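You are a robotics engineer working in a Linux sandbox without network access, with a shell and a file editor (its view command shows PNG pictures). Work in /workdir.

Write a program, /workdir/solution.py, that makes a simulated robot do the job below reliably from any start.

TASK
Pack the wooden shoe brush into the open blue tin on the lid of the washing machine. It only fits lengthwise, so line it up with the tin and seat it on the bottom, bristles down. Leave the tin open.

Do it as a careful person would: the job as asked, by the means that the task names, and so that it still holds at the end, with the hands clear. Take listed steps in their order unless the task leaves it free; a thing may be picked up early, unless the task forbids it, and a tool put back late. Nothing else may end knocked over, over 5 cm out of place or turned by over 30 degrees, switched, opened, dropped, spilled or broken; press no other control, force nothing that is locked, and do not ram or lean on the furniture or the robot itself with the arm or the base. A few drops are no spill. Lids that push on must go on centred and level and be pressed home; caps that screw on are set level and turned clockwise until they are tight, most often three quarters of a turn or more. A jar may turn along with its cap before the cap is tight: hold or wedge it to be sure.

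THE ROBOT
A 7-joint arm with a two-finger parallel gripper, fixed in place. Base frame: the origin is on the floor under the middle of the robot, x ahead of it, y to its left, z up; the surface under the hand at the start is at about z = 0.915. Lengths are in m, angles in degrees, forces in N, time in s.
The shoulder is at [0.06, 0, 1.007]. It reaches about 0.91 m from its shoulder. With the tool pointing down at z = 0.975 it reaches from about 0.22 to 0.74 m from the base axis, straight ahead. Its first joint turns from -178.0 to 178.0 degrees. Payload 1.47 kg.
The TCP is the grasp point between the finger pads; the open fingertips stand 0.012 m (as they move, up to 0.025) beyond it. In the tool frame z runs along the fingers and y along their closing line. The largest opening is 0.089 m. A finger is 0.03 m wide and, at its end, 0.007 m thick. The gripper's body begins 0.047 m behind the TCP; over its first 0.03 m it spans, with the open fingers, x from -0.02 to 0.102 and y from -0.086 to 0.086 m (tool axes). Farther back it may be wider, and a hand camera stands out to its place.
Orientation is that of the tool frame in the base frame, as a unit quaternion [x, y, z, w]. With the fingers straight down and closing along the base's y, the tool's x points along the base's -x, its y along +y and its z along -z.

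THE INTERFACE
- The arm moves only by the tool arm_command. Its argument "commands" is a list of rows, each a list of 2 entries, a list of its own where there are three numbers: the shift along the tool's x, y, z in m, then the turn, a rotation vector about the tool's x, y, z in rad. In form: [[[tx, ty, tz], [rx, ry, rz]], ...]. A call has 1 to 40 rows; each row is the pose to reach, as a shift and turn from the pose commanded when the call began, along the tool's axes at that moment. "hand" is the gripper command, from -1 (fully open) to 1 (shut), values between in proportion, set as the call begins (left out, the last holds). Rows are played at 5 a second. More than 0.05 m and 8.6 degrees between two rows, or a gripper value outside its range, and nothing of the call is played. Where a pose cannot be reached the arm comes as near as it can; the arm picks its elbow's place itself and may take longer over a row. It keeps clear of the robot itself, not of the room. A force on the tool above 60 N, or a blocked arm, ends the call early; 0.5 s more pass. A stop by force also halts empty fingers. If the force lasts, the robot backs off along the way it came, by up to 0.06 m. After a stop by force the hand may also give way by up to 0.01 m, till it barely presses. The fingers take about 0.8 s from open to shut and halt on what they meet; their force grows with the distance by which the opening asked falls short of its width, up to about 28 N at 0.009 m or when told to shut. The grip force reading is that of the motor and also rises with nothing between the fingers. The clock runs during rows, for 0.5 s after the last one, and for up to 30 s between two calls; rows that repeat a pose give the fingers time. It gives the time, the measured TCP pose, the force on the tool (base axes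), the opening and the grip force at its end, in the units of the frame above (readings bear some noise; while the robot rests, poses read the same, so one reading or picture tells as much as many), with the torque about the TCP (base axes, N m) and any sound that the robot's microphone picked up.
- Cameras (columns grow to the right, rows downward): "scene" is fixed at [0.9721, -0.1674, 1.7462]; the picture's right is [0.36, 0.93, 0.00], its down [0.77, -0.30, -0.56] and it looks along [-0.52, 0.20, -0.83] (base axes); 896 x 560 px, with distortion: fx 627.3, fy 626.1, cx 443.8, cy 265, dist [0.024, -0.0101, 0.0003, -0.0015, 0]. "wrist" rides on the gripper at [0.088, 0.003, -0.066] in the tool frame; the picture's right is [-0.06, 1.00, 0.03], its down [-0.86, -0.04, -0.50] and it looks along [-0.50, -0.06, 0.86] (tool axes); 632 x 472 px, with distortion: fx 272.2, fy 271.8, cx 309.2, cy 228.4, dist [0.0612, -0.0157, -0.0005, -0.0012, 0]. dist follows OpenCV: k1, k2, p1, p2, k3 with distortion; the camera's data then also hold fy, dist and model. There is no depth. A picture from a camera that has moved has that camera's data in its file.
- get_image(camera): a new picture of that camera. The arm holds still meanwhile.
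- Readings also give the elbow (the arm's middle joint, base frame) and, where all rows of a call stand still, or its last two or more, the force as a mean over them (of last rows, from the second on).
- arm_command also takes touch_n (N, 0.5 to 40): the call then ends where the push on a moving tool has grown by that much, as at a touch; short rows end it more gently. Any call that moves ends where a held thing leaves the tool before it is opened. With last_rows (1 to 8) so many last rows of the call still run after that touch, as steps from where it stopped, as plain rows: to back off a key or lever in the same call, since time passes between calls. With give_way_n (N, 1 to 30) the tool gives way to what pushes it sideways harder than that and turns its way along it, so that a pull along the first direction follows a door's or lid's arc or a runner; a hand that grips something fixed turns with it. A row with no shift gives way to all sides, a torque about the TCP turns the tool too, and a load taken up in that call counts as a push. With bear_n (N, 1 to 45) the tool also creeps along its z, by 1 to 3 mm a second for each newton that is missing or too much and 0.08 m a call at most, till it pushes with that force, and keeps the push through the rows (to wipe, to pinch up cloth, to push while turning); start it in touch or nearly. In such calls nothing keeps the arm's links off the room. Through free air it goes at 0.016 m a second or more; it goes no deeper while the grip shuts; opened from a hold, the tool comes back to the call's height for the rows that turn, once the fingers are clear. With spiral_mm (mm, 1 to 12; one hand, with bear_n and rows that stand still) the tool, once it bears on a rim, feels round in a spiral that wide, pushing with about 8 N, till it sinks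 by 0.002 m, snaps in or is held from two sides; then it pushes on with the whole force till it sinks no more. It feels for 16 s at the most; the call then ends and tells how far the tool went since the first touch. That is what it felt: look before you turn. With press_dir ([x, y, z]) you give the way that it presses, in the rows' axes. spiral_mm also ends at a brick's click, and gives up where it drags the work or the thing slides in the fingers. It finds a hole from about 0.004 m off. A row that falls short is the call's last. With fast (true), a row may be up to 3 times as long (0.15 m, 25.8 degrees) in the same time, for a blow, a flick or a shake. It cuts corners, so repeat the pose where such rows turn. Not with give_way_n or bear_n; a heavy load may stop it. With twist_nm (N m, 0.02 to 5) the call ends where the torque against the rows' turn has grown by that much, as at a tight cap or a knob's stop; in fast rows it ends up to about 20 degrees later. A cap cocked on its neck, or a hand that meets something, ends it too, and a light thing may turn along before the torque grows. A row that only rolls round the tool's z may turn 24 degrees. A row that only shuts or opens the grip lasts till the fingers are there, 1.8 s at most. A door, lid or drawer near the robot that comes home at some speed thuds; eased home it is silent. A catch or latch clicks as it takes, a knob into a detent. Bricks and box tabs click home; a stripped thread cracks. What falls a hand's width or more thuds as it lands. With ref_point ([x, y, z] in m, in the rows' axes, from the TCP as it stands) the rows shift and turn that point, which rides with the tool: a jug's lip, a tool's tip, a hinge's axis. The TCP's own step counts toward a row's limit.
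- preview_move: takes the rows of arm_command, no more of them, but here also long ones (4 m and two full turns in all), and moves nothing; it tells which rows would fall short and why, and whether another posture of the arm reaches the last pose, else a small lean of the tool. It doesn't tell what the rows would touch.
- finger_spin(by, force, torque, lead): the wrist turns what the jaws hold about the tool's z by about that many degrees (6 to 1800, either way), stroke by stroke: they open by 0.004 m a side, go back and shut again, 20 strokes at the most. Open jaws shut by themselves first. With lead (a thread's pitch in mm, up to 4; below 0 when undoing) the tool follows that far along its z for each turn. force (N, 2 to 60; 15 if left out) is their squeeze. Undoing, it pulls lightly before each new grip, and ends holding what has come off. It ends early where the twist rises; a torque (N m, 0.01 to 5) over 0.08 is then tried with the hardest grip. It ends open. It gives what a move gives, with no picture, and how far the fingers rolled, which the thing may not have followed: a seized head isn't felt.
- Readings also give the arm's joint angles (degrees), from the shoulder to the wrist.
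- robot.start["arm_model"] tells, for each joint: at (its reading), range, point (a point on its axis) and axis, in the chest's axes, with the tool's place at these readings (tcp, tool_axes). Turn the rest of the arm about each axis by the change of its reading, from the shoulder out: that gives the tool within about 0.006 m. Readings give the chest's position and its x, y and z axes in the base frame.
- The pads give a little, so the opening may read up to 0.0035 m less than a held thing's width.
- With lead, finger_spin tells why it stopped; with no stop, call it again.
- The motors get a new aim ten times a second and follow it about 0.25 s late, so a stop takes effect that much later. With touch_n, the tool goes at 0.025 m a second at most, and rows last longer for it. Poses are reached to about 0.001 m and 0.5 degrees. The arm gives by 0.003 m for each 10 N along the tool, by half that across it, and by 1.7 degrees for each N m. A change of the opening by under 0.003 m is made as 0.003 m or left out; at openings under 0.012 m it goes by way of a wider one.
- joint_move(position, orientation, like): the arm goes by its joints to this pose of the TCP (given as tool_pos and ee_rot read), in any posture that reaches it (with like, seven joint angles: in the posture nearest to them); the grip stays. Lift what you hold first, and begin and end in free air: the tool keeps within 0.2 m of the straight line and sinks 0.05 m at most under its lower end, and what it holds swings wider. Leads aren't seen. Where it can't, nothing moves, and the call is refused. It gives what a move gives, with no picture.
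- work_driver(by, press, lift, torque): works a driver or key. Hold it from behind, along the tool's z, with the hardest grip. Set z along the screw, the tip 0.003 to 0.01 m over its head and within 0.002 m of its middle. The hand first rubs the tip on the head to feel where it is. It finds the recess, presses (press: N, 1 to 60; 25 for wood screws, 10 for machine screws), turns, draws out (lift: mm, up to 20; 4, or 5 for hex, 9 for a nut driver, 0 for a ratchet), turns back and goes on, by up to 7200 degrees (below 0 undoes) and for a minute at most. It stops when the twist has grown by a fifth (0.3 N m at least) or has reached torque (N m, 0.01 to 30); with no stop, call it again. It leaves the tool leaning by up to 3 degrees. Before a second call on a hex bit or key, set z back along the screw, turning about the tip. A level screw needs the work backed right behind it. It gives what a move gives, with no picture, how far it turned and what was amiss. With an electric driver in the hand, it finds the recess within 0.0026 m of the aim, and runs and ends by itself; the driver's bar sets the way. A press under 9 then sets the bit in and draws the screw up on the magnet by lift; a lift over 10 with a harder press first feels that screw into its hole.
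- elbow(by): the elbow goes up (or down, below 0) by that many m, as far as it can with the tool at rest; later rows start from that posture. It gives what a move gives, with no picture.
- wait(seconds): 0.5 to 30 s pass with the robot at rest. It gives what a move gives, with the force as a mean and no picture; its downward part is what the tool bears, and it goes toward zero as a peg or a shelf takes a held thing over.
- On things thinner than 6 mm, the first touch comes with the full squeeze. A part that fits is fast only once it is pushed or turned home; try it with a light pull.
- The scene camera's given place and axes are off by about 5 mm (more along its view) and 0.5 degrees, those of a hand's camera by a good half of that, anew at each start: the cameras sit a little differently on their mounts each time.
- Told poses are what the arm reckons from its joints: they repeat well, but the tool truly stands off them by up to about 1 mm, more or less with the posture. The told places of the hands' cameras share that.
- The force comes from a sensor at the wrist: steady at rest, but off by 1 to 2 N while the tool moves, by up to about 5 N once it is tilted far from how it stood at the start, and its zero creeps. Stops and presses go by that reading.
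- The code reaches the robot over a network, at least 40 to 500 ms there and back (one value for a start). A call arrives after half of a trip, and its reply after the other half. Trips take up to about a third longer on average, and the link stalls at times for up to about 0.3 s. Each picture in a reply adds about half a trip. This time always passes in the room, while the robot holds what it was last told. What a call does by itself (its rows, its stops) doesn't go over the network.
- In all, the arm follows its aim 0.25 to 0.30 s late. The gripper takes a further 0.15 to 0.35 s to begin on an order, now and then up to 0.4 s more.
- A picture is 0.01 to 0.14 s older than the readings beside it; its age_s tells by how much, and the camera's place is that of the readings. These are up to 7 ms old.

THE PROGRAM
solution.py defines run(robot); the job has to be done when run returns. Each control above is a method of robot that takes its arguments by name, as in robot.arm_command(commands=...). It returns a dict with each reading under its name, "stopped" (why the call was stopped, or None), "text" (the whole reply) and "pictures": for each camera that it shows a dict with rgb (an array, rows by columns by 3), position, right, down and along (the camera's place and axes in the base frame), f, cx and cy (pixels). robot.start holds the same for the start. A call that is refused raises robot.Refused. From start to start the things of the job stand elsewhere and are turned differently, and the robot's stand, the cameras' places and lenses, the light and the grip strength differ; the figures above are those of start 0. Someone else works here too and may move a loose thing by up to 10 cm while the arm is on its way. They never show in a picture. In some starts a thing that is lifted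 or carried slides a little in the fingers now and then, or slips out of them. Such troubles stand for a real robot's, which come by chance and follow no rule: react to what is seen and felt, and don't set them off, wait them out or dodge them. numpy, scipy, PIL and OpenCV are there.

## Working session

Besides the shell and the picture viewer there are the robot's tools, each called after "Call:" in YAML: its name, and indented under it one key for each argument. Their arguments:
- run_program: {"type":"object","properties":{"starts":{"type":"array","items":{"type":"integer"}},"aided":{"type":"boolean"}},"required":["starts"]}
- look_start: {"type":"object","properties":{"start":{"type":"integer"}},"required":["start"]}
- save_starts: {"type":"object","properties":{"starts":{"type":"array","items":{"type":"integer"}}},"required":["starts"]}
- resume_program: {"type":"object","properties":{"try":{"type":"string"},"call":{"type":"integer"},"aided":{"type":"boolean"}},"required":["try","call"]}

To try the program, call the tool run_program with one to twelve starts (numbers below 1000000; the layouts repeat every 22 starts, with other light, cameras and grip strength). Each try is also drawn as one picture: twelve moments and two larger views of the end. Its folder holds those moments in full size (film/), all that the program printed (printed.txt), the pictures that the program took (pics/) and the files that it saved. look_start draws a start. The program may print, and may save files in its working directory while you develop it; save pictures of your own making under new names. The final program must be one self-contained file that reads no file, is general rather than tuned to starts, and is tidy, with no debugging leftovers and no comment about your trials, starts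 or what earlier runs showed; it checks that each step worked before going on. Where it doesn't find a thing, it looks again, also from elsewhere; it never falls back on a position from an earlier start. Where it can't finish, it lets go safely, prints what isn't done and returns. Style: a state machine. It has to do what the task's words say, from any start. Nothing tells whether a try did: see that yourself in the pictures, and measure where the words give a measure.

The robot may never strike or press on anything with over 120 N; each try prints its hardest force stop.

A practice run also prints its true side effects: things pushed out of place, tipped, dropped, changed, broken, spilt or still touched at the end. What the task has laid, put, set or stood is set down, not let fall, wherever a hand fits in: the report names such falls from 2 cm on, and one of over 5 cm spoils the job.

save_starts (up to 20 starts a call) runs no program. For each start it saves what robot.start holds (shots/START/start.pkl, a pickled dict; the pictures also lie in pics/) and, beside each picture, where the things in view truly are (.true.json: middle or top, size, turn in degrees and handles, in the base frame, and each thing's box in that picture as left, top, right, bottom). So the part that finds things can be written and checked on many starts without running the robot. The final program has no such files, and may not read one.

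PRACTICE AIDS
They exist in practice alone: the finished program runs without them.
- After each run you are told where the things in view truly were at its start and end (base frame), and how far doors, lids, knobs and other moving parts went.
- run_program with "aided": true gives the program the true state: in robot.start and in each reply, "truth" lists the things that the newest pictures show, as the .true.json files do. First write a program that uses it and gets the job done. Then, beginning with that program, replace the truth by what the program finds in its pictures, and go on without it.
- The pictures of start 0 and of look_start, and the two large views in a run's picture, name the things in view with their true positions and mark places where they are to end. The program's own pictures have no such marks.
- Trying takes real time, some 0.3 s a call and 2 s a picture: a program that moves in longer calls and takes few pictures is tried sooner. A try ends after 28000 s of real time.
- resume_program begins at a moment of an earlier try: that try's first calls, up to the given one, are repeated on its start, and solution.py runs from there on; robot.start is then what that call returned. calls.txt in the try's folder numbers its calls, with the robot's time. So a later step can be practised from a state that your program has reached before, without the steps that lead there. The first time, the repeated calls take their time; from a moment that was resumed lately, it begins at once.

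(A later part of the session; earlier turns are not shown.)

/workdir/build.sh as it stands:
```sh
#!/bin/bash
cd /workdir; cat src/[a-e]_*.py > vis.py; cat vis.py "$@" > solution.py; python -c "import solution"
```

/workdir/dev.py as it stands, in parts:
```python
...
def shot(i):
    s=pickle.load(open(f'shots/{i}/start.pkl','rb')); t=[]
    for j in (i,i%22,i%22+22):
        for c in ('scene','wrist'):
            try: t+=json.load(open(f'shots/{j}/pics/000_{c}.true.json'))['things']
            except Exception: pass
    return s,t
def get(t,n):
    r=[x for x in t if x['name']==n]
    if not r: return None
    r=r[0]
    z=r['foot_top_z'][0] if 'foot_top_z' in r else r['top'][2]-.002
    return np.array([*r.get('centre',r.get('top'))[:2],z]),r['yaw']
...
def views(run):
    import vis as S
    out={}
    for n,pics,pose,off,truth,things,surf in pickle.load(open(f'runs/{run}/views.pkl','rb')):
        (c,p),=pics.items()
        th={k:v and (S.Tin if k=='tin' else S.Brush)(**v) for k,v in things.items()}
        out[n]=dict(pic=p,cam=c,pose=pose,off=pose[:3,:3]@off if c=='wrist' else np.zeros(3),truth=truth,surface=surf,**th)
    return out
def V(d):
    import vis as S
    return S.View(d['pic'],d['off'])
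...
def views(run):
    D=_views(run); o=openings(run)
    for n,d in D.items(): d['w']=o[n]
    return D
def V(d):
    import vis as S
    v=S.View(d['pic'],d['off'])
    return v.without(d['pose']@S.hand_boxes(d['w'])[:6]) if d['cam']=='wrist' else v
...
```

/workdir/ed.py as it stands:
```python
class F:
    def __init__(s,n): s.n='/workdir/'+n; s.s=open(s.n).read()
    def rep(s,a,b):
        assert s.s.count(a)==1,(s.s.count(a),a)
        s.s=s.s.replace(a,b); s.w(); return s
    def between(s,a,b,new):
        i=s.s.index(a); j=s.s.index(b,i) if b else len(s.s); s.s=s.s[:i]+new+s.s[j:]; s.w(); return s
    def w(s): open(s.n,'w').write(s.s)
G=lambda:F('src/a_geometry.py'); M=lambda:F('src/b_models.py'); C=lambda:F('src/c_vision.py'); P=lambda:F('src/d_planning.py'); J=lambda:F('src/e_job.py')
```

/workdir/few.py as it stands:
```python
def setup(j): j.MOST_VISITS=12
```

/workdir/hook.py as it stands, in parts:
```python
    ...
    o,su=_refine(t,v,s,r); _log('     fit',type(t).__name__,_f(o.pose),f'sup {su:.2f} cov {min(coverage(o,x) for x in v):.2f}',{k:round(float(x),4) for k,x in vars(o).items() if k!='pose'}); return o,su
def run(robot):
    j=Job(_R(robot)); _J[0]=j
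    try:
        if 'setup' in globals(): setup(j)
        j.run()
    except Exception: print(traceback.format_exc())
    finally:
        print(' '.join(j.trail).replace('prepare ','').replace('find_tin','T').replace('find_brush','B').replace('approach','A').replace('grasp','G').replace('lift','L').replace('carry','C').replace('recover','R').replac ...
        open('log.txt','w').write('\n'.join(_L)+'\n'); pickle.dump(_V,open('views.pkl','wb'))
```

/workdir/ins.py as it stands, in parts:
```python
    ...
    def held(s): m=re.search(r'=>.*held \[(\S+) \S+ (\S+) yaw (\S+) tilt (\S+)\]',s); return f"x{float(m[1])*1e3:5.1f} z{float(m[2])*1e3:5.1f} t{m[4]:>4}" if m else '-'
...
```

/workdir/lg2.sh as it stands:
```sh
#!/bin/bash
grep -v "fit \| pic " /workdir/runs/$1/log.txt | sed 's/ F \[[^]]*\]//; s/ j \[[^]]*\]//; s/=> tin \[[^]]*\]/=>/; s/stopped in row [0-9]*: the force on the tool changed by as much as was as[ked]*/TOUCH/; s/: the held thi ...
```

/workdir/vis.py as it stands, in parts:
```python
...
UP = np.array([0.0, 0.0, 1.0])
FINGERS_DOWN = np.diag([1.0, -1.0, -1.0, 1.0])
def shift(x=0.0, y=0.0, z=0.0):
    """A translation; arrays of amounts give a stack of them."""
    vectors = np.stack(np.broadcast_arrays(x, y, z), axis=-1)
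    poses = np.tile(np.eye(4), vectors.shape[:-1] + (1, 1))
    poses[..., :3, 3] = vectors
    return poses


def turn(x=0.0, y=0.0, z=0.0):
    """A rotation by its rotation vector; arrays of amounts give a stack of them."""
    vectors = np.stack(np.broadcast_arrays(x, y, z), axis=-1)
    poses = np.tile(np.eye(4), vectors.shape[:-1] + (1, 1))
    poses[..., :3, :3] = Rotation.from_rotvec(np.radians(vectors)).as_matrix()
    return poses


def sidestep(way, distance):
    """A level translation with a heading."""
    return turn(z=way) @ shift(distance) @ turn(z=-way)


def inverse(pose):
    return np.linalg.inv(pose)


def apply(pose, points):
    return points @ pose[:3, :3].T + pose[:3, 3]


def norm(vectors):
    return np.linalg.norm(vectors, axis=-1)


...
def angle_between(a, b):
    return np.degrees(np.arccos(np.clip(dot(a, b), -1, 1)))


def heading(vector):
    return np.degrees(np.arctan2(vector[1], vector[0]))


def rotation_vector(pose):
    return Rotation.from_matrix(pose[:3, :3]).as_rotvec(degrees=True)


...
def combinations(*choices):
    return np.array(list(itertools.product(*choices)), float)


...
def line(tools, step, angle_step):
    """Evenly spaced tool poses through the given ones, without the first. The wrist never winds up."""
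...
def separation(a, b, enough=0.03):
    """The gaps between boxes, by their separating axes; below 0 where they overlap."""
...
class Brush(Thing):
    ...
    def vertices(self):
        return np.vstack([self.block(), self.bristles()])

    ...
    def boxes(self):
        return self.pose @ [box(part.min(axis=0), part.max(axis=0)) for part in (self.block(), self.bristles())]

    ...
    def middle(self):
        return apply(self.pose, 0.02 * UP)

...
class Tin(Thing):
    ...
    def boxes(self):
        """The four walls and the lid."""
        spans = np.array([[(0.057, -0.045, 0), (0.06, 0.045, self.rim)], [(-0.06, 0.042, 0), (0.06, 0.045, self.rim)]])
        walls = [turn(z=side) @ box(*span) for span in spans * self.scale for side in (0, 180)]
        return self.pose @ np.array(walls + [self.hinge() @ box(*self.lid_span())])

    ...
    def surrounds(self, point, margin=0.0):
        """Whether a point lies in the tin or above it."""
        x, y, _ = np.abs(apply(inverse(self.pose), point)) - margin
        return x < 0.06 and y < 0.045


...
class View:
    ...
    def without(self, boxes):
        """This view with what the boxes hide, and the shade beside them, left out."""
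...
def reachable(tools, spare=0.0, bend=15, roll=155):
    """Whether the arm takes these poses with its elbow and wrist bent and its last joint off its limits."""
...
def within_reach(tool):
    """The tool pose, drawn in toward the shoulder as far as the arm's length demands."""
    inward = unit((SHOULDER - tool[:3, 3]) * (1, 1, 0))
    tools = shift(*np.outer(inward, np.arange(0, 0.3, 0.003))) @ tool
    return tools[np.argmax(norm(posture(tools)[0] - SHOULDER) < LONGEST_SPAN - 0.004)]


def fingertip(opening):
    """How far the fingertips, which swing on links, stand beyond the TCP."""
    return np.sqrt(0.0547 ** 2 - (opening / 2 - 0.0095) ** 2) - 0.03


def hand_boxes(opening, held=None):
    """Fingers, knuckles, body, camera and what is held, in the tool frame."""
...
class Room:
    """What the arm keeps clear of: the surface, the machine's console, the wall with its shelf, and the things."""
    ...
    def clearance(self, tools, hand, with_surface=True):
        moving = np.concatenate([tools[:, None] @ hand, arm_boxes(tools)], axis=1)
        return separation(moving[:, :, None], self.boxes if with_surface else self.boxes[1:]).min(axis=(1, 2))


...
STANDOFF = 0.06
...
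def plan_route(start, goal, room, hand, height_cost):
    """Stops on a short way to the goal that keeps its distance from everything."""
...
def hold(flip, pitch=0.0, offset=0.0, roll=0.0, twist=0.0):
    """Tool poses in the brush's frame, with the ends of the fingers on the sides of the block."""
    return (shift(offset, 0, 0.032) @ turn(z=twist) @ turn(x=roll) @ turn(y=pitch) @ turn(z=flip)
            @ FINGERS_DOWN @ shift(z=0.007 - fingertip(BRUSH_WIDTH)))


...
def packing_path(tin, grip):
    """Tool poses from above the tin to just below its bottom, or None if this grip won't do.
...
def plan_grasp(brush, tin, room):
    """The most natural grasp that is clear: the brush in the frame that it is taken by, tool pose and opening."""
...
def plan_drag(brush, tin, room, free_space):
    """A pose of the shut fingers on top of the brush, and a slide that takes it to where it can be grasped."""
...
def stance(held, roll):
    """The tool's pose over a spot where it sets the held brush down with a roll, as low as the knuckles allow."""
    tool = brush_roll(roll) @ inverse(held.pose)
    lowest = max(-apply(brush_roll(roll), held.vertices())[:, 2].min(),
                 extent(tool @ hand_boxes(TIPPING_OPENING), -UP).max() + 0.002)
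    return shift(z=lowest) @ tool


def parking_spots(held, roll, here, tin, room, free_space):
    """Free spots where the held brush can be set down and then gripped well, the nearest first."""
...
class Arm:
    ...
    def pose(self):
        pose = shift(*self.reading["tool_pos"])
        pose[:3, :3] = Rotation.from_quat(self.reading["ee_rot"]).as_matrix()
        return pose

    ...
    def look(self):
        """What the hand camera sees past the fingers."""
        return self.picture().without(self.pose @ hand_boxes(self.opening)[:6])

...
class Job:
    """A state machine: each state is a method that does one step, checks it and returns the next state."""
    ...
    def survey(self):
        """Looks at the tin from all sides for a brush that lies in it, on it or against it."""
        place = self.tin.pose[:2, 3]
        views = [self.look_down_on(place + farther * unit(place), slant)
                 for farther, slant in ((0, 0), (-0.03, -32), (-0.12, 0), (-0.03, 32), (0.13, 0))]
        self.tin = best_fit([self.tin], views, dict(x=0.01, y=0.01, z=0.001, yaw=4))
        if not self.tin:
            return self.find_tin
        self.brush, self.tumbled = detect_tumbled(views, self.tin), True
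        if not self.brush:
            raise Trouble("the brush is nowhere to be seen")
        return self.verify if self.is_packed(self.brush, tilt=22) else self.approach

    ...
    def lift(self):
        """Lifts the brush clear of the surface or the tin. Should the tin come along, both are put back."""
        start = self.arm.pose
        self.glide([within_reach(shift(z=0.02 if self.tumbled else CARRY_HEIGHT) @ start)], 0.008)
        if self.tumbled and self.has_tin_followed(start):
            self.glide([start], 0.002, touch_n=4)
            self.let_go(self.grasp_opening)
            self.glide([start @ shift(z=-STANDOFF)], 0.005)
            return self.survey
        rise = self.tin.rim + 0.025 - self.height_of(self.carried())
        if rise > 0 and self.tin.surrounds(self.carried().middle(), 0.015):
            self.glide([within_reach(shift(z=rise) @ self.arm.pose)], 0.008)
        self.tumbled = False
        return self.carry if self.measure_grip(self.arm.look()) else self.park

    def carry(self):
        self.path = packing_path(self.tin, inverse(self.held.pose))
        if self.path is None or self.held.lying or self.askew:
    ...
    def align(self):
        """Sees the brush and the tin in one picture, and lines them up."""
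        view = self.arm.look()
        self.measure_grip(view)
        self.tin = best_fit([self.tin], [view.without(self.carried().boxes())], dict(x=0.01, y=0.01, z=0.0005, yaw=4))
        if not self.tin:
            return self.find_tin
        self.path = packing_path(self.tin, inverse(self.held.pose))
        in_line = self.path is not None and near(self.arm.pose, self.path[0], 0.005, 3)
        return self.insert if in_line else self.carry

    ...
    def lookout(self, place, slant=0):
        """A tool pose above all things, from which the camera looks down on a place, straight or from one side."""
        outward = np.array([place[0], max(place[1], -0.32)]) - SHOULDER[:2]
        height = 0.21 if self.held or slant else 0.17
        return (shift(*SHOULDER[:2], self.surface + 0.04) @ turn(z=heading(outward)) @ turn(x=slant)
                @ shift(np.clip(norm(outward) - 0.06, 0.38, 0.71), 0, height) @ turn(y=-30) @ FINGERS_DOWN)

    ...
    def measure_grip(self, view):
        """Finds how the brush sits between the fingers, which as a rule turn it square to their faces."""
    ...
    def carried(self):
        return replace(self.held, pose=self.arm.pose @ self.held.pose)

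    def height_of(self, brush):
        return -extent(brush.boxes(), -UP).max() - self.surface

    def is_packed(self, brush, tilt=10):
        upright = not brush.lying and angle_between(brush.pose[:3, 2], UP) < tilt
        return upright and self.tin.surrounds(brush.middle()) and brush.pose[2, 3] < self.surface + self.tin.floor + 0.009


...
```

View /workdir/m.png

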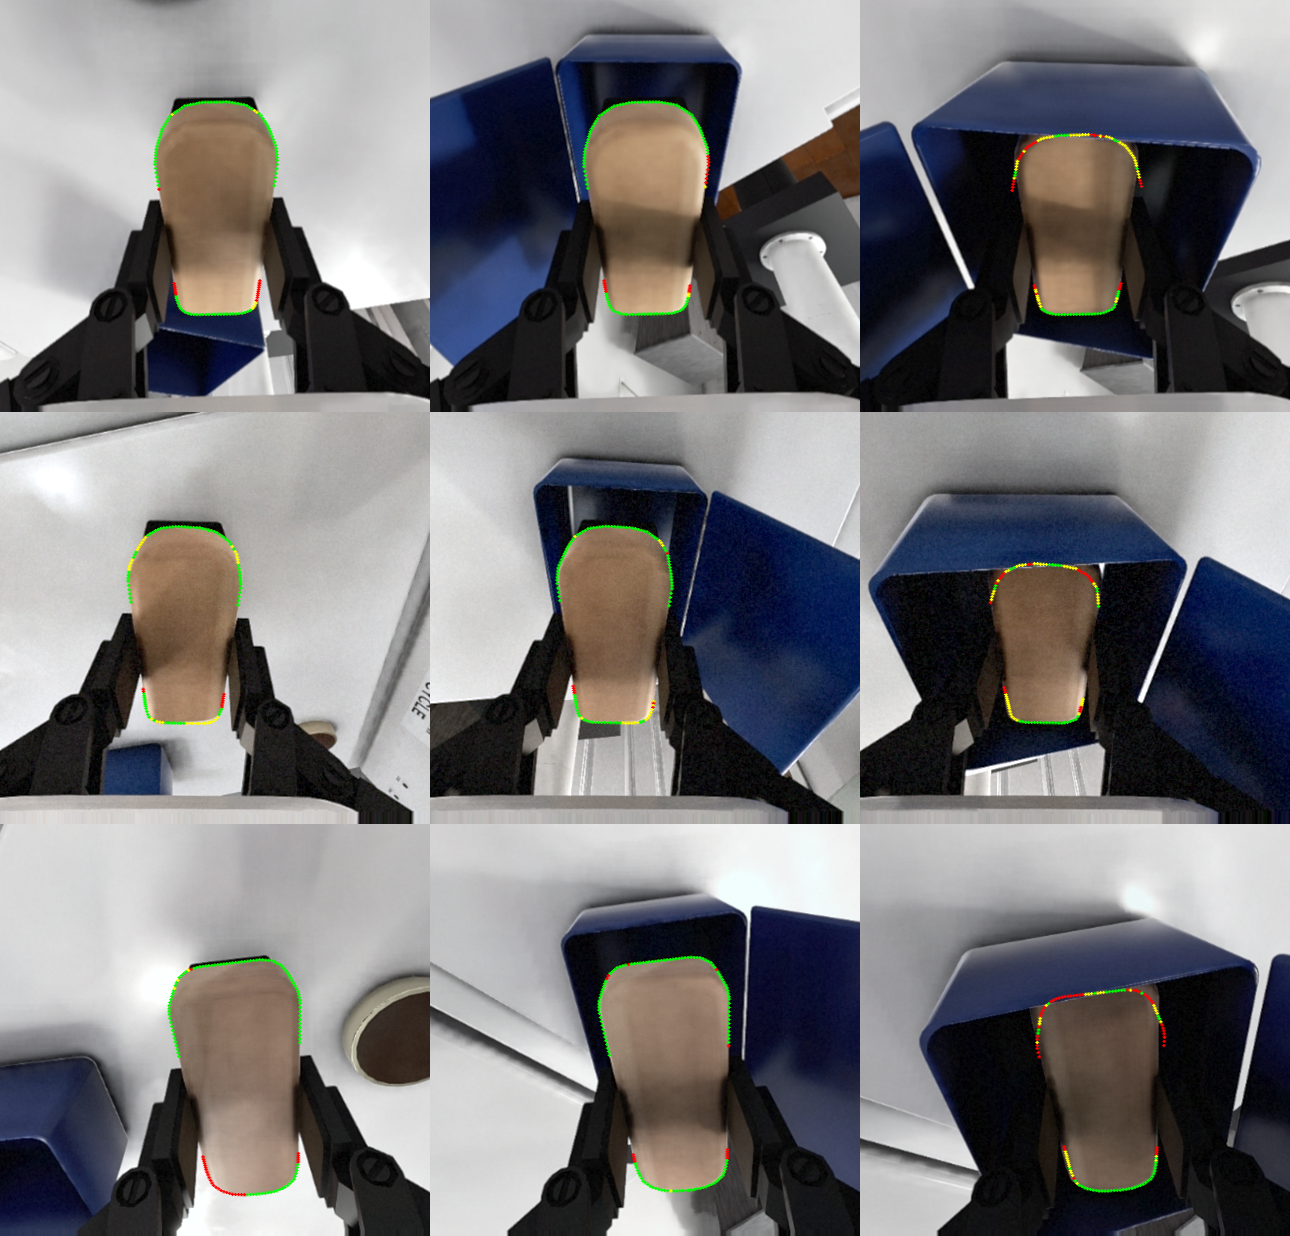

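```bash
cd /workdir && cat > /tmp/e.py <<'E'
from ed import *
j=J()
j.rep("""        self.measure_grip(self.arm.look())
        if self.height_of(self.carried()) < self.tin.floor + 0.005:
            return self.release
""","""        view = self.arm.look()
        near_wall = min(self.tin.boxes()[:2], key=lambda wall: norm(wall[:3, 3] - view.position))
        self.measure_grip(view.without([near_wall]))
        if self.is_packed(self.carried(), tilt=22):
            return self.release
""")
M().rep('"""The four walls and the lid."""','"""The two end walls, the two long walls and the lid."""')
E
PYTHONPATH=.:$PYTHONPATH python /tmp/e.py; ./build.sh hook.py few.py; cat > t12.py <<'E'
from dev import *
import vis as S,glob,types
from vis import *
ims=[]
for r in sorted(glob.glob('runs/020*')+glob.glob('runs/007*')):
    r=r[5:]; D=views(r); n=[n for n in D if D[n]['held']][-1]; d=D[n]
    j=Job.__new__(Job); j.held=d['held']; j.askew=False; j.arm=types.SimpleNamespace(pose=d['pose']); j.tin=d['tin']; j.surface=d['surface']
    view=V(d); w=min(j.tin.boxes()[:2], key=lambda wall: norm(wall[:3, 3] - view.position)); v=view.without([w]); h0=j.carried().pose[2,3]
    ok=j.measure_grip(v); q=inverse(d['held'].pose)@j.held.pose
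    print(r,ok,(q[:3,3]*1e3).round(1),rotation_vector(q).round(1),'height %.1f -> %.1f'%((h0-j.surface)*1e3,(j.carried().pose[2,3]-j.surface)*1e3))
E
python t12.py; ./lg2.sh 020_start110 | sed -n 8,60p
```

```text
007_start1 True [-1.9 -3.4 -3.9] [-4.2  3.1 -0.5] height 13.5 -> 10.5
007_start14 True [ 4.2  0.8 -3.3] [-0.4 -0.9  0.7] height 9.1 -> 6.0
007_start15 True [-3.1 -1.1 -3.9] [ 0.7  1.1 -0.4] height 11.7 -> 8.1
007_start17 True [-2.6 -1.2  0.2] [-0.2  5.2 -1.5] height 10.1 -> 10.1
007_start19 True [ 6.1  0.8 -1.9] [-0.4 -0.2 -0.1] height 12.4 -> 10.7
007_start21 True [ 2.9 -0.1 -0.7] [0.1 0.8 0.2] height 10.7 -> 10.0
020_start102 True [0.  0.2 0.7] [ 0.  -0.4  0.2] height 9.8 -> 10.5
020_start103 True [-0.3 -0.   0. ] [ 0.  -0.5  0. ] height 11.2 -> 11.2
020_start104 True [ 1.7 -0.3  0.3] [0.2 2.  0.1] height 8.8 -> 9.0
020_start105 True [-2.6 -0.2 -1.8] [ 0.1 -1.   0.4] height 10.7 -> 9.0
020_start106 True [-0.4 -0.2 -0.5] [0.1 0.6 0. ] height 10.3 -> 9.8
020_start107 True [ 2.8  0.3 -0.1] [-0.   0.5  0.2] height 11.6 -> 11.5
020_start108 True [ 0.3 -0.1 -0.9] [0.1 0.3 0. ] height 11.5 -> 10.6
020_start109 True [-0.7 -0.  -0.7] [-0.1  0.8  0.2] height 10.7 -> 10.0
020_start110 True [ 1.9  0.4 -2.4] [-0.3 -2.2 -0.5] height 10.7 -> 8.4
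020_start111 True [ 3.2  0.6 -2.9] [-0.5 -2.  -0.4] height 10.7 -> 8.0
020_start112 True [ 2.1 -0.1 -1. ] [ 0.1  1.7 -0.1] height 9.9 -> 8.8
020_start113 True [0.  0.3 0.2] [-0.1  0.5  0. ] height 9.7 -> 10.0
9 t13 10r  [0.7242 -0.0056 1.1357 y-0.4 t29.7] w 0.0888  
=>  brush [0.7862 -0.0031 0.9278 y-27.0 t0.0] 0 
approach
11 t16 5r  [0.7691 0.0055 1.0361 y-27.1 t15.2] w 0.0888  
=>  brush [0.7860 -0.0022 0.9286 y-27.0 t0.0] 0 
grasp
14 t21 16r {touch_n: 4} [0.7817 -0.0007 0.9763 y-27.3 t14.9] w 0.0888  
16 t23 7r  [0.7677 0.0073 1.0342 y-26.8 t15.0] w 0.0888  
find_brush
17 t25 5r  [0.7266 -0.0019 1.1379 y-0.1 t30.1] w 0.0888  
=>  brush [0.8353 0.0527 0.9275 y151.1 t0.0] 0 
approach
19 t28 5r  [0.7998 0.0667 1.0320 y-18.9 t19.9] w 0.0888  
=>  brush [0.8350 0.0538 0.9292 y151.3 t0.0] 0 
grasp
22 t34 15r {touch_n: 4} [0.8188 0.0609 0.9773 y-18.9 t19.9] w 0.0888  
24 t37 2r {hand: 1.0} [0.8190 0.0612 0.9773 y-18.9 t20.2] w 0.0451  
=>  held [0.0001 0.0015 0.0516 y-169.5 t20.2] 0 carried [0.8354 0.0537 0.9290 y151.1 t0.0]
lift
25 t38 5r  [0.8073 0.0601 1.0115 y-18.9 t20.1] w 0.0451  
=>  held [-0.0002 0.0006 0.0524 y-174.3 t20.6] 0 carried [0.8239 0.0536 0.9622 y155.7 t1.5]
carry
park
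27 t41 7r  [0.6846 0.0491 1.0124 y-23.7 t20.4] w 0.0451  
29 t46 25r {touch_n: 3} [0.6851 0.0496 0.9774 y-24.3 t20.4] w 0.0449 TOUCH 
30 t47 2r {hand: 1.0} [0.6850 0.0496 0.9774 y-24.2 t20.4] w 0.0449  
31 t49 2r {hand: -0.48} [0.6850 0.0497 0.9774 y-24.8 t20.4] w 0.0655  
32 t51 6r  [0.6660 0.0597 1.0340 y-24.8 t20.4] w 0.0655  
=>  brush [0.7006 0.0404 0.9287 y150.2 t0.3] 0 
find_brush
33 t53 5r  [0.6412 0.0354 1.1364 y3.8 t29.8] w 0.0655  
=>  brush [0.7009 0.0392 0.9277 y150.4 t0.0] 0 
approach
36 t57 7r  [0.7011 0.0396 1.0358 y-29.7 t0.2] w 0.0888  
=>  brush [0.7001 0.0404 0.9285 y150.8 t0.0] 0 
grasp
39 t62 15r {touch_n: 4} [0.7001 0.0408 0.9769 y-29.1 t0.2] w 0.0888  
41 t65 2r {hand: 1.0} [0.7001 0.0406 0.9770 y-29.1 t0.2] w 0.0425  
=>  held [-0.0001 0.0001 0.0485 y-179.8 t0.2] 0 carried [0.7000 0.0407 0.9285 y150.7 t0.0]
lift
42 t67 5r  [0.6999 0.0402 1.0119 y-29.1 t0.2] w 0.0425  
=>  held [-0.0001 0.0001 0.0485 y-179.5 t0.1] 0 carried [0.6998 0.0404 0.9634 y150.4 t0.2]
carry
44 t69 7r  [0.6147 -0.0445 1.0123 y-29.1 t0.2] w 0.042  
45 t71 5r  [0.5546 -0.0257 1.0585 y-41.1 t3.9] w 0.042  
46 t73 7r  [0.4679 -0.1113 1.0590 y-41.2 t3.2] w 0.042  
=>  held [-0.0001 0.0001 0.0485 y-179.5 t0.1] 0 carried [0.4661 -0.1133 1.0106 y138.3 t3.2]
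align
=>  held [0.0006 0.0001 0.0548 y179.8 t0.4] 0 carried [0.4664 -0.1141 1.0043 y139.0 t3.2]
carry
48 t74 1r  [0.4690 -0.1097 1.0666 y-41.7 t3.2] w 0.042  
=>  held [0.0006 0.0001 0.0548 y179.8 t0.4] 0 carried [0.4675 -0.1126 1.0119 y138.5 t3.3]
align
```

```bash
cd /workdir && cat > /tmp/e.py <<'E'
from ed import *
j=J()
j.rep("self.is_packed(self.carried(), tilt=22)","self.is_packed(self.carried(), roughly=True)").rep("self.is_packed(self.brush, tilt=22)","self.is_packed(self.brush, roughly=True)")
j.between("    def is_packed(","def run(",'''    def is_packed(self, brush, roughly=False):
        """Whether the brush stands on its bristles on the bottom of the tin."""
        tilt, play = (22, 0.014) if roughly else (10, 0.009)
        upright = not brush.lying and angle_between(brush.pose[:3, 2], UP) < tilt
        on_bottom = brush.pose[2, 3] < self.surface + self.tin.floor + play
        return upright and on_bottom and self.tin.surrounds(brush.middle())


''')
E
PYTHONPATH=.:$PYTHONPATH python /tmp/e.py; ./build.sh hook.py few.py; python - <<'E'
from dev import *
import glob
seen={}
for r in glob.glob('runs/01[0-9]*/views.pkl')+glob.glob('runs/00[678]*/views.pkl'):
    for v in pickle.load(open(r,'rb'))[:12]:
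        for t in v[4] or []: seen.setdefault(t['name'],t)
for t in seen.values(): print(t)
E
cat t7.py | head -40
```

```text
{'name': 'shoe brush', 'centre': [0.732, 0.06, 0.951], 'size': [0.11, 0.042, 0.04], 'yaw': 76.0, 'tilt': 0, 'foot_top_z': [0.931, 0.971]}
{'name': 'laces tin', 'top': [0.589, -0.194, 0.933], 'size': [0.108, 0.078], 'yaw': 174.0}
{'name': 'laces tin lid', 'centre': [0.582, -0.256, 1.038], 'handles': [[0.581, -0.271, 1.081]], 'moves': 'turns', 'axis': [0.99, -0.1, 0.0], 'pivot': [0.584, -0.239, 0.993], 'now': 110.0, 'shut_open': [0.0, 110.0]}
{'name': 'washer lid', 'centre': [0.646, -0.119, 0.926], 'handles': [[0.377, -0.119, 0.928]], 'moves': 'turns', 'axis': [0.0, 1.0, 0.0], 'pivot': [0.907, -0.119, 0.929], 'now': -0.0, 'shut_open': [0.0, 100.0]}
{'name': 'open polish tin', 'centre': [0.825, -0.219, 0.938], 'size': [0.072, 0.072, 0.014], 'yaw': 0.0, 'tilt': 0, 'foot_top_z': [0.931, 0.946]}
{'name': 'washer cycle dial', 'centre': [0.952, -0.139, 1.011], 'handles': [[0.946, -0.139, 1.013]], 'moves': 'turns', 'axis': [0.92, 0.0, -0.4], 'pivot': [0.963, -0.139, 1.006], 'now': 0.0, 'shut_open': [0.0, 275.0]}
{'name': 'washer start button', 'centre': [0.965, -0.254, 1.022], 'handles': [[0.961, -0.254, 1.023]], 'moves': 'slides', 'axis': [0.92, 0.0, -0.4], 'now': -0.0, 'shut_open': [0.0, 0.004]}
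{'name': 'washer temperature knob', 'centre': [0.959, 0.096, 1.028], 'handles': [[0.954, 0.096, 1.03]], 'moves': 'turns', 'axis': [0.92, 0.0, -0.4], 'pivot': [0.97, 0.096, 1.023], 'now': 0.0, 'shut_open': [0.0, 120.0]}
{'name': 'washer load size knob', 'centre': [0.959, 0.011, 1.028], 'handles': [[0.954, 0.011, 1.03]], 'moves': 'turns', 'axis': [0.92, 0.0, -0.4], 'pivot': [0.97, 0.011, 1.023], 'now': 60.0, 'shut_open': [0.0, 120.0]}
{'name': 'dryer timer dial', 'centre': [0.971, 0.331, 1.008], 'handles': [[0.965, 0.331, 1.011]], 'moves': 'turns', 'axis': [0.88, 0.0, -0.48], 'pivot': [0.981, 0.331, 1.002], 'now': -0.0, 'shut_open': [0.0, 280.0]}
{'name': 'washer cord', 'centre': [1.127, -0.097, 0.913], 'corners': [[1.063, -0.019, 0.843], [1.063, -0.019, 0.843], [1.147, -0.125, 0.85], [1.147, -0.123, 0.915]], 'top_z': 1.173}
{'name': 'lint bin lid', 'centre': [0.238, -0.488, 1.192], 'handles': [[0.235, -0.445, 1.193]], 'moves': 'turns', 'axis': [1.0, 0.06, 0.0], 'pivot': [0.241, -0.533, 1.192], 'now': -0.0, 'shut_open': [0.0, 88.0]}
{'name': 'laundry pod', 'centre': [0.579, -0.392, 1.435], 'size': [0.04, 0.035, 0.018], 'yaw': 10.0, 'tilt': 0, 'foot_top_z': [1.426, 1.444]}
{'name': 'washer plug', 'centre': [1.208, -0.1, 1.202], 'size': [0.036, 0.04, 0.043], 'yaw': -92.0, 'tilt': 90, 'foot_top_z': [1.182, 1.222]}
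import vis as S, time, sys
from vis import *
from dev import *
np.set_printoptions(precision=3,suppress=True,linewidth=200)
def desc(brush,tool):
    g=inverse(brush.pose)@tool@shift(z=fingertip(.042)-.007)@FINGERS_DOWN
    if g[0,0]<0: g=g@turn(z=180)
    tw,ro,pi=Rotation.from_matrix(g[:3,:3]).as_euler('ZXY',degrees=True)
    return f'pitch {pi:4.0f} roll {ro:4.0f} twist {tw:4.0f} off {g[0,3]*1e3:4.0f} spin {tool_coordinates(tool)[5]:4.0f}'
if __name__=='__main__':
  for i in range(22):
    s,t=shot(i); p,y=get(t,'shoe brush'); b=Brush(shift(*p)@turn(z=y)); z=p[2]; p,y=get(t,'laces tin'); tin=Tin(shift(*p[:2],z)@turn(z=y))
    con=max(.9,extent(b.boxes(),np.array([1.,0,0])).max()+.02)
    room=Room(z,con,[tin,b]); t0=time.time(); o=f'{i:2d} '
    try:
        tool,op=plan_grasp(b,tin,room); o+=desc(b,tool)+f' op {op} cl {room.clearance(tool[None],hand_boxes(op))} {time.time()-t0:.1f}s'
        w=desc(b,tool).split(); g=inverse(b.pose)@tool; grip=hold(0 if g[0,0]>0 else 180,float(w[1]),float(w[7])/1e3)
        held=Brush(inverse(grip)); up=within_reach(shift(z=.035)@tool); room=Room(z,con,[tin]); path=packing_path(tin,grip)
        if path is None:
            f=free_space(View(s['pictures']['scene']),z,[tin.pose[:3,3],b.pose[:3,3]])
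            goal=next(parking_poses(held,up,tin,room,f)); o+=f' park {(goal@held.pose)[:2,3]} {tool_coordinates(goal)[5]:.0f}'; goal=shift(z=.035)@goal
        else: goal=path[0]; o+=f' direct {room.clearance(path[:3],hand_boxes(.042))} {tool_coordinates(goal)[5]:.0f}'
        r=plan_route(up,goal,room,hand_boxes(.042,held),300); o+=f' route {[np.round(q[:3,3]-[0,0,z],2).tolist() for q in r[:-1]]} {time.time()-t0:.1f}s'
    except (Trouble,StopIteration) as e: o+=' '+repr(e)
    print(o)
```

```bash
cd /workdir && cat > t7.py <<'E'
import vis as S, time, sys
from vis import *
from dev import *
from multiprocessing import Pool
np.set_printoptions(precision=3,suppress=True,linewidth=200)
LID={14:(.72,-.135),15:(.701,-.086),16:(.646,-.119),17:(.683,-.111),18:(.693,-.102),19:(.641,-.04),20:(.722,-.12),21:(.704,-.081),0:(.669,-.061),1:(.666,-.035),2:(.706,-.129),3:(.72,-.072),10:(.694,-.055)}
import glob
for r in glob.glob('runs/0[01]*/views.pkl'):
    i=int(r.split('start')[1].split('/')[0])%22
    if i not in LID:
        try:
            for v in pickle.load(open(r,'rb'))[:6]:
                for t in v[4] or []:
                    if t['name']=='washer lid': LID[i]=tuple(t['centre'][:2])
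        except Exception: pass
def desc(brush,tool):
    g=inverse(brush.pose)@tool@shift(z=fingertip(.042)-.007)@FINGERS_DOWN; flip=0
    if g[0,0]<0: g=g@turn(z=180); flip=180
    tw,ro,pi=Rotation.from_matrix(g[:3,:3]).as_euler('ZXY',degrees=True)
    return flip,round(pi),round(g[0,3],3),round(ro),round(tw)
class Free:
    def __init__(s,c,tin): s.c=c; s.tin=tin
    def margin(s,P): return (np.array([.26,.28])-np.abs(P[:,:2]-s.c)).min()
    def contains(s,P): return s.margin(P)>.005 and not np.any(np.all(np.abs(apply(inverse(s.tin.pose),P)[:,:2]-(0,.015))<(.075,.075),axis=1))
def one(a):
    i,k=a; rng=np.random.default_rng(1000*i+k)
    s,t=shot(i); pb,yb=get(t,'shoe brush'); z=pb[2]; p,y=get(t,'laces tin'); tin=Tin(shift(*p[:2],z)@turn(z=y)); F=Free(LID.get(i,(.7,-.08)),tin)
    for _ in range(200):
        b=Brush(sidestep(rng.uniform(0,360),rng.uniform(.05,.1)*(k>0))@shift(*pb)@turn(z=yb+rng.uniform(-15,15)*(k>0)))
        if F.margin(apply(b.pose,b.vertices()))>-.005 and separation(b.boxes()[:,None],tin.boxes()).min()>.003 and not tin.surrounds(b.middle()): break
    con=max(.9,apply(b.pose,b.vertices())[:,0].max()+.02); j=Job.__new__(Job); j.surface=z; j.held=None
    room=Room(z,con,[tin,b]); t0=time.time(); o=f'{i:2d}/{k} {b.pose[:2,3]} {heading(b.pose[:3,0]):.0f} '; kind=''
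    try:
        plan=plan_grasp(b,tin,room); here=j.lookout(b.pose[:2,3])
        if not plan:
            kind='drag'; tool,slide=plan_drag(b,tin,Room(z,con,[tin]),F); plan_route(here,shift(z=.035)@tool,room,hand_boxes(0),0); return kind,o+f'{time.time()-t0:.1f}s'
        fb,tool,op=plan; d=desc(fb,tool); o+=f'{fb.lying} {d} op {op} '
        kind='approach'; plan_route(here,tool@shift(z=-STANDOFF),room,hand_boxes(op),0)
        grip=hold(*d[:3]); held=Brush(inverse(grip),fb.lying); up=within_reach(shift(z=.035)@tool); room=Room(z,con,[tin]); path=packing_path(tin,grip)
        if path is None:
            kind='park'; goal=within_reach(shift(z=.035)@next(parking_spots(held,0,up,tin,room,F))@stance(held,0))
        else: goal=path[0]; kind='direct'
        r=plan_route(up,goal,room,hand_boxes(.042,held),300); L=line([up,*r],.01,3)[:,:3,3]
        m=F.margin(L); m0=F.margin(L[[0,-1]])
        if m<min(m0-.015,.08): kind+='-edge'; o+=f' margin {m:.3f} of {m0:.3f}'
        if L[:,2].max()>z+.15: kind+='-high'; o+=f' h {L[:,2].max()-z:.2f}'
        if fb.lying: kind+='-side'
        if op<.08: kind+='-narrow'
        if time.time()-t0>5: kind+='-slow'
        return kind,o+f' {time.time()-t0:.1f}s'
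    except (Trouble,StopIteration) as e: return 'FAIL '+kind,o+repr(e)
if __name__=='__main__':
    with Pool(2) as p: R=p.map(one,[(i,k) for i in range(22) for k in range(int(sys.argv[1]))],4)
    print(Counter(k for k,_ in R))
    for k,o in sorted(R):
        if k not in('direct','park'): print(k,o)
E
time OMP_NUM_THREADS=1 python t7.py 20 | cut -c1-170 | sed 's/np.float64//' | head -70
```

```text
Counter({'direct': 321, 'park': 38, 'direct-high': 31, 'direct-edge-high': 18, 'direct-edge': 16, 'park-edge': 7, 'FAIL park': 3, 'park-high': 2, 'direct-narrow': 1, 'FAI
FAIL direct 14/10 [ 0.783 -0.037] -59 0 (0, -20, (0.0), 0, 0) op 0.048 Trouble('there is no clear way for the arm')
FAIL park 14/11 [ 0.789 -0.052] -69 0 (0, -30, (-0.012), -12, 20) op 0.066 Trouble('there is no clear way for the arm')
FAIL park 14/4 [ 0.787 -0.06 ] -60 0 (0, -35, (-0.012), -18, 10) op 0.066 Trouble('there is no clear way for the arm')
FAIL park 14/9 [ 0.786 -0.04 ] -80 0 (0, -25, (-0.012), -12, 40) op 0.089 Trouble('there is no clear way for the arm')
direct-edge  1/1 [0.817 0.086] -153 0 (180, 20, (-0.0), 0, 0) op 0.089  margin 0.077 of 0.096 0.3s
direct-edge  1/17 [0.813 0.088] -146 0 (180, 20, (0.0), 0, 0) op 0.089  margin 0.076 of 0.096 0.3s
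direct-edge  9/0 [ 0.515 -0.053] 117 0 (180, 10, (0.0), 0, 0) op 0.089  margin -0.019 of 0.059 0.4s
direct-edge  9/1 [ 0.579 -0.038] 128 0 (180, 0, (0.0), 0, 0) op 0.089  margin 0.036 of 0.121 0.4s
direct-edge  9/11 [ 0.495 -0.002] 116 0 (180, 0, (0.0), 0, 0) op 0.089  margin -0.038 of 0.040 0.4s
direct-edge  9/12 [0.502 0.036] 108 0 (180, 0, (-0.0), 0, 0) op 0.089  margin 0.036 of 0.054 0.4s
direct-edge  9/13 [ 0.583 -0.109] 109 0 (180, 15, (0.012), 12, 20) op 0.089  margin 0.024 of 0.109 4.0s
direct-edge  9/18 [ 0.507 -0.103] 119 0 (180, 5, (-0.0), 0, 0) op 0.089  margin -0.061 of 0.049 0.4s
direct-edge  9/19 [0.567 0.004] 117 0 (180, 0, (-0.0), 0, 0) op 0.089  margin -0.001 of 0.110 0.4s
direct-edge  9/5 [0.555 0.021] 128 0 (180, 0, (-0.0), 0, 0) op 0.089  margin 0.022 of 0.101 0.4s
direct-edge  9/6 [0.507 0.012] 103 0 (180, 0, (-0.0), 0, 0) op 0.089  margin -0.026 of 0.052 0.4s
direct-edge  9/7 [ 0.569 -0.019] 109 0 (180, 5, (0.0), 0, 0) op 0.089  margin 0.000 of 0.111 0.4s
direct-edge  9/8 [0.492 0.021] 118 0 (180, 0, (0.0), 0, 0) op 0.089  margin -0.041 of 0.038 0.4s
direct-edge  9/9 [ 0.505 -0.109] 113 0 (180, 5, (-0.0), 0, 0) op 0.089  margin 0.035 of 0.057 0.4s
direct-edge 17/10 [0.782 0.012] -52 0 (0, -20, (0.0), 0, 0) op 0.089  margin 0.068 of 0.088 0.4s
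direct-edge 17/9 [0.79  0.012] -38 0 (0, -15, (-0.012), 0, 0) op 0.089  margin 0.062 of 0.078 0.4s
direct-edge-high  9/14 [ 0.572 -0.092] 115 0 (180, 5, (0.012), 6, 20) op 0.089  margin 0.026 of 0.111 h 0.23 2.3s
direct-edge-high  9/15 [ 0.597 -0.005] 113 0 (180, 0, (0.0), 0, 0) op 0.089  margin 0.036 of 0.121 h 0.16 0.5s
direct-edge-high  9/16 [ 0.606 -0.077] 130 0 (180, 10, (0.012), 0, 0) op 0.089  margin 0.025 of 0.110 h 0.16 0.5s
direct-edge-high  9/17 [ 0.595 -0.02 ] 103 0 (180, 0, (0.0), 0, 0) op 0.089  margin 0.036 of 0.121 h 0.16 0.5s
direct-edge-high  9/2 [ 0.573 -0.082] 115 0 (0, 15, (0.012), 0, -10) op 0.089  margin -0.001 of 0.110 h 0.16 1.1s
direct-edge-high  9/3 [ 0.569 -0.016] 117 0 (180, 0, (0.0), 0, 0) op 0.089  margin 0.036 of 0.114 h 0.16 0.4s
direct-edge-high 12/0 [0.698 0.164] -151 0 (180, 5, (0.0), 0, 0) op 0.089  margin 0.048 of 0.120 h 0.18 0.6s
direct-edge-high 12/11 [0.764 0.223] -140 0 (180, 15, (-0.0), 0, 0) op 0.089  margin -0.021 of 0.057 h 0.18 0.9s
direct-edge-high 12/13 [0.745 0.184] -164 0 (180, 10, (-0.0), 0, 0) op 0.089  margin 0.015 of 0.093 h 0.18 1.2s
direct-edge-high 12/14 [0.683 0.075] -155 0 (180, 0, (0.0), 0, 0) op 0.089  margin 0.049 of 0.134 h 0.23 1.1s
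direct-edge-high 12/15 [0.747 0.218] -156 0 (180, 15, (-0.0), 0, 0) op 0.089  margin -0.018 of 0.060 h 0.18 0.8s
direct-edge-high 12/16 [0.78 0.19] -143 0 (180, 15, (0.012), 0, 0) op 0.089  margin 0.018 of 0.096 h 0.23 1.6s
direct-edge-high 12/17 [0.65  0.179] -159 0 (180, 0, (-0.0), 0, 0) op 0.089  margin 0.049 of 0.104 h 0.16 0.4s
direct-edge-high 12/18 [0.651 0.106] -159 0 (180, 0, (-0.0), 0, 0) op 0.089  margin 0.049 of 0.134 h 0.16 0.5s
direct-edge-high 12/2 [0.767 0.167] -146 0 (180, 15, (-0.0), 0, 0) op 0.089  margin 0.034 of 0.112 h 0.23 1.5s
direct-edge-high 12/4 [0.622 0.219] -143 0 (180, 0, (0.0), 0, 0) op 0.089  margin 0.049 of 0.071 h 0.16 0.4s
direct-edge-high 12/6 [0.747 0.142] -143 0 (180, 10, (0.0), 0, 0) op 0.089  margin 0.047 of 0.132 h 0.23 1.5s
direct-edge-high 12/9 [0.626 0.164] -163 0 (180, 0, (0.0), 0, 0) op 0.089  margin 0.049 of 0.119 h 0.16 0.4s
direct-high  3/0 [0.789 0.117] 46 0 (0, -15, (-0.012), 0, 0) op 0.089  h 0.16 0.4s
direct-high  3/1 [0.869 0.072] 55 0 (0, -20, (-0.012), -18, 0) op 0.089  h 0.16 0.4s
direct-high  3/10 [0.835 0.16 ] 45 0 (0, -20, (-0.0), -12, 0) op 0.089  h 0.23 1.0s
direct-high  3/13 [0.852 0.146] 48 0 (0, -20, (0.0), -18, 0) op 0.089  h 0.16 0.5s
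direct-high  3/14 [0.747 0.088] 42 0 (0, -10, (0.0), 0, 0) op 0.089  h 0.18 0.5s
direct-high  3/15 [0.845 0.145] 60 0 (0, -20, (-0.012), -12, -20) op 0.089  h 0.18 0.8s
direct-high  3/17 [0.846 0.077] 49 0 (0, -20, (-0.012), -12, 0) op 0.089  h 0.16 0.4s
direct-high  3/18 [0.707 0.139] 38 0 (0, -5, (-0.0), 0, 0) op 0.089  h 0.24 1.3s
direct-high  3/19 [0.704 0.145] 46 0 (0, -5, (-0.0), 0, 0) op 0.089  h 0.24 1.4s
direct-high  3/2 [0.739 0.146] 58 0 (0, -10, (-0.0), 0, 0) op 0.089  h 0.24 1.3s
direct-high  3/6 [0.852 0.131] 51 0 (0, -20, (0.0), -18, 0) op 0.089  h 0.16 0.5s
direct-high  3/7 [0.697 0.149] 59 0 (0, 0, (-0.0), 0, 0) op 0.089  h 0.24 1.2s
direct-high 11/15 [0.644 0.063] -149 0 (180, 0, (0.0), 0, 0) op 0.089  h 0.16 0.5s
direct-high 11/2 [0.688 0.059] -137 0 (180, 0, (-0.0), 0, 0) op 0.089  h 0.16 0.4s
direct-high 11/6 [0.825 0.079] -152 0 (180, 20, (-0.0), 0, 0) op 0.089  h 0.16 0.4s
direct-high 11/7 [0.813 0.084] -145 0 (180, 20, (0.0), 0, 0) op 0.089  h 0.16 0.4s
direct-high 12/12 [0.745 0.082] -146 0 (180, 10, (0.0), 0, 0) op 0.089  h 0.24 1.1s
direct-high 12/19 [0.704 0.075] -139 0 (180, 0, (0.0), 0, 0) op 0.089  h 0.24 1.2s
direct-high 12/7 [0.712 0.095] -157 0 (180, 5, (-0.0), 0, 0) op 0.089  h 0.24 1.2s
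direct-high 13/10 [ 0.838 -0.1  ] -5 0 (0, -20, (-0.012), 0, 0) op 0.089  h 0.29 1.0s
direct-high 13/11 [ 0.837 -0.171] -20 0 (0, -20, (-0.012), 12, 0) op 0.089  h 0.24 0.9s
direct-high 13/12 [ 0.819 -0.063] -18 0 (0, -15, (-0.012), 0, 0) op 0.089  h 0.29 1.0s
direct-high 13/13 [ 0.813 -0.084] -26 0 (0, -15, (-0.012), 0, 0) op 0.089  h 0.29 1.0s
direct-high 13/14 [ 0.818 -0.135] -18 0 (0, -20, (-0.0), 0, 0) op 0.089  h 0.29 1.1s
direct-high 13/15 [ 0.833 -0.151] -19 0 (0, -20, (-0.012), 0, 0) op 0.089  h 0.29 1.0s
direct-high 13/17 [ 0.875 -0.06 ] -25 0 (0, -20, (-0.012), 18, -10) op 0.089  h 0.29 1.0s
direct-high 13/18 [ 0.803 -0.11 ] -3 0 (0, -15, (-0.0), 0, 0) op 0.089  h 0.29 1.0s
direct-high 13/2 [ 0.837 -0.093] -4 0 (0, -20, (-0.012), 0, 0) op 0.089  h 0.29 1.0s
direct-high 13/5 [ 0.857 -0.035] -6 0 (0, -20, (-0.012), 12, -10) op 0.089  h 0.29 1.0s
direct-high 13/6 [ 0.823 -0.156] 1 0 (0, -20, (-0.012), 0, 0) op 0.089  h 0.24 0.9s
direct-high 13/9 [ 0.801 -0.106] -6 0 (0, -15, (0.0), 0, 0) op 0.089  h 0.29 1.0s
real	1m49.620s
user	3m28.627s
sys	0m5.933s
```

```bash
cd /workdir && python - <<'E'
from vis import *
import time
tin=Tin(shift(.58,-.08,.925)@turn(z=30)); room=Room(.925,.9,[tin]); held=Brush(inverse(hold(0)))
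g=combinations(np.arange(.36,.9,.03),np.arange(-.36,.37,.03),.925+np.array([.085,.11,.13,.16,.2,.26]),(0,30,60,90))
T=shift(*g.T[:3])@turn(z=g[:,3])@FINGERS_DOWN
t=time.time(); r=reachable(T); print(len(T),r.sum(),time.time()-t)
t=time.time(); c=room.clearance(T[r],hand_boxes(.042,held)); print((c>.019).sum(),time.time()-t)
E
```

```text
11400 6076 0.007901906967163086
4726 0.4656040668487549
```

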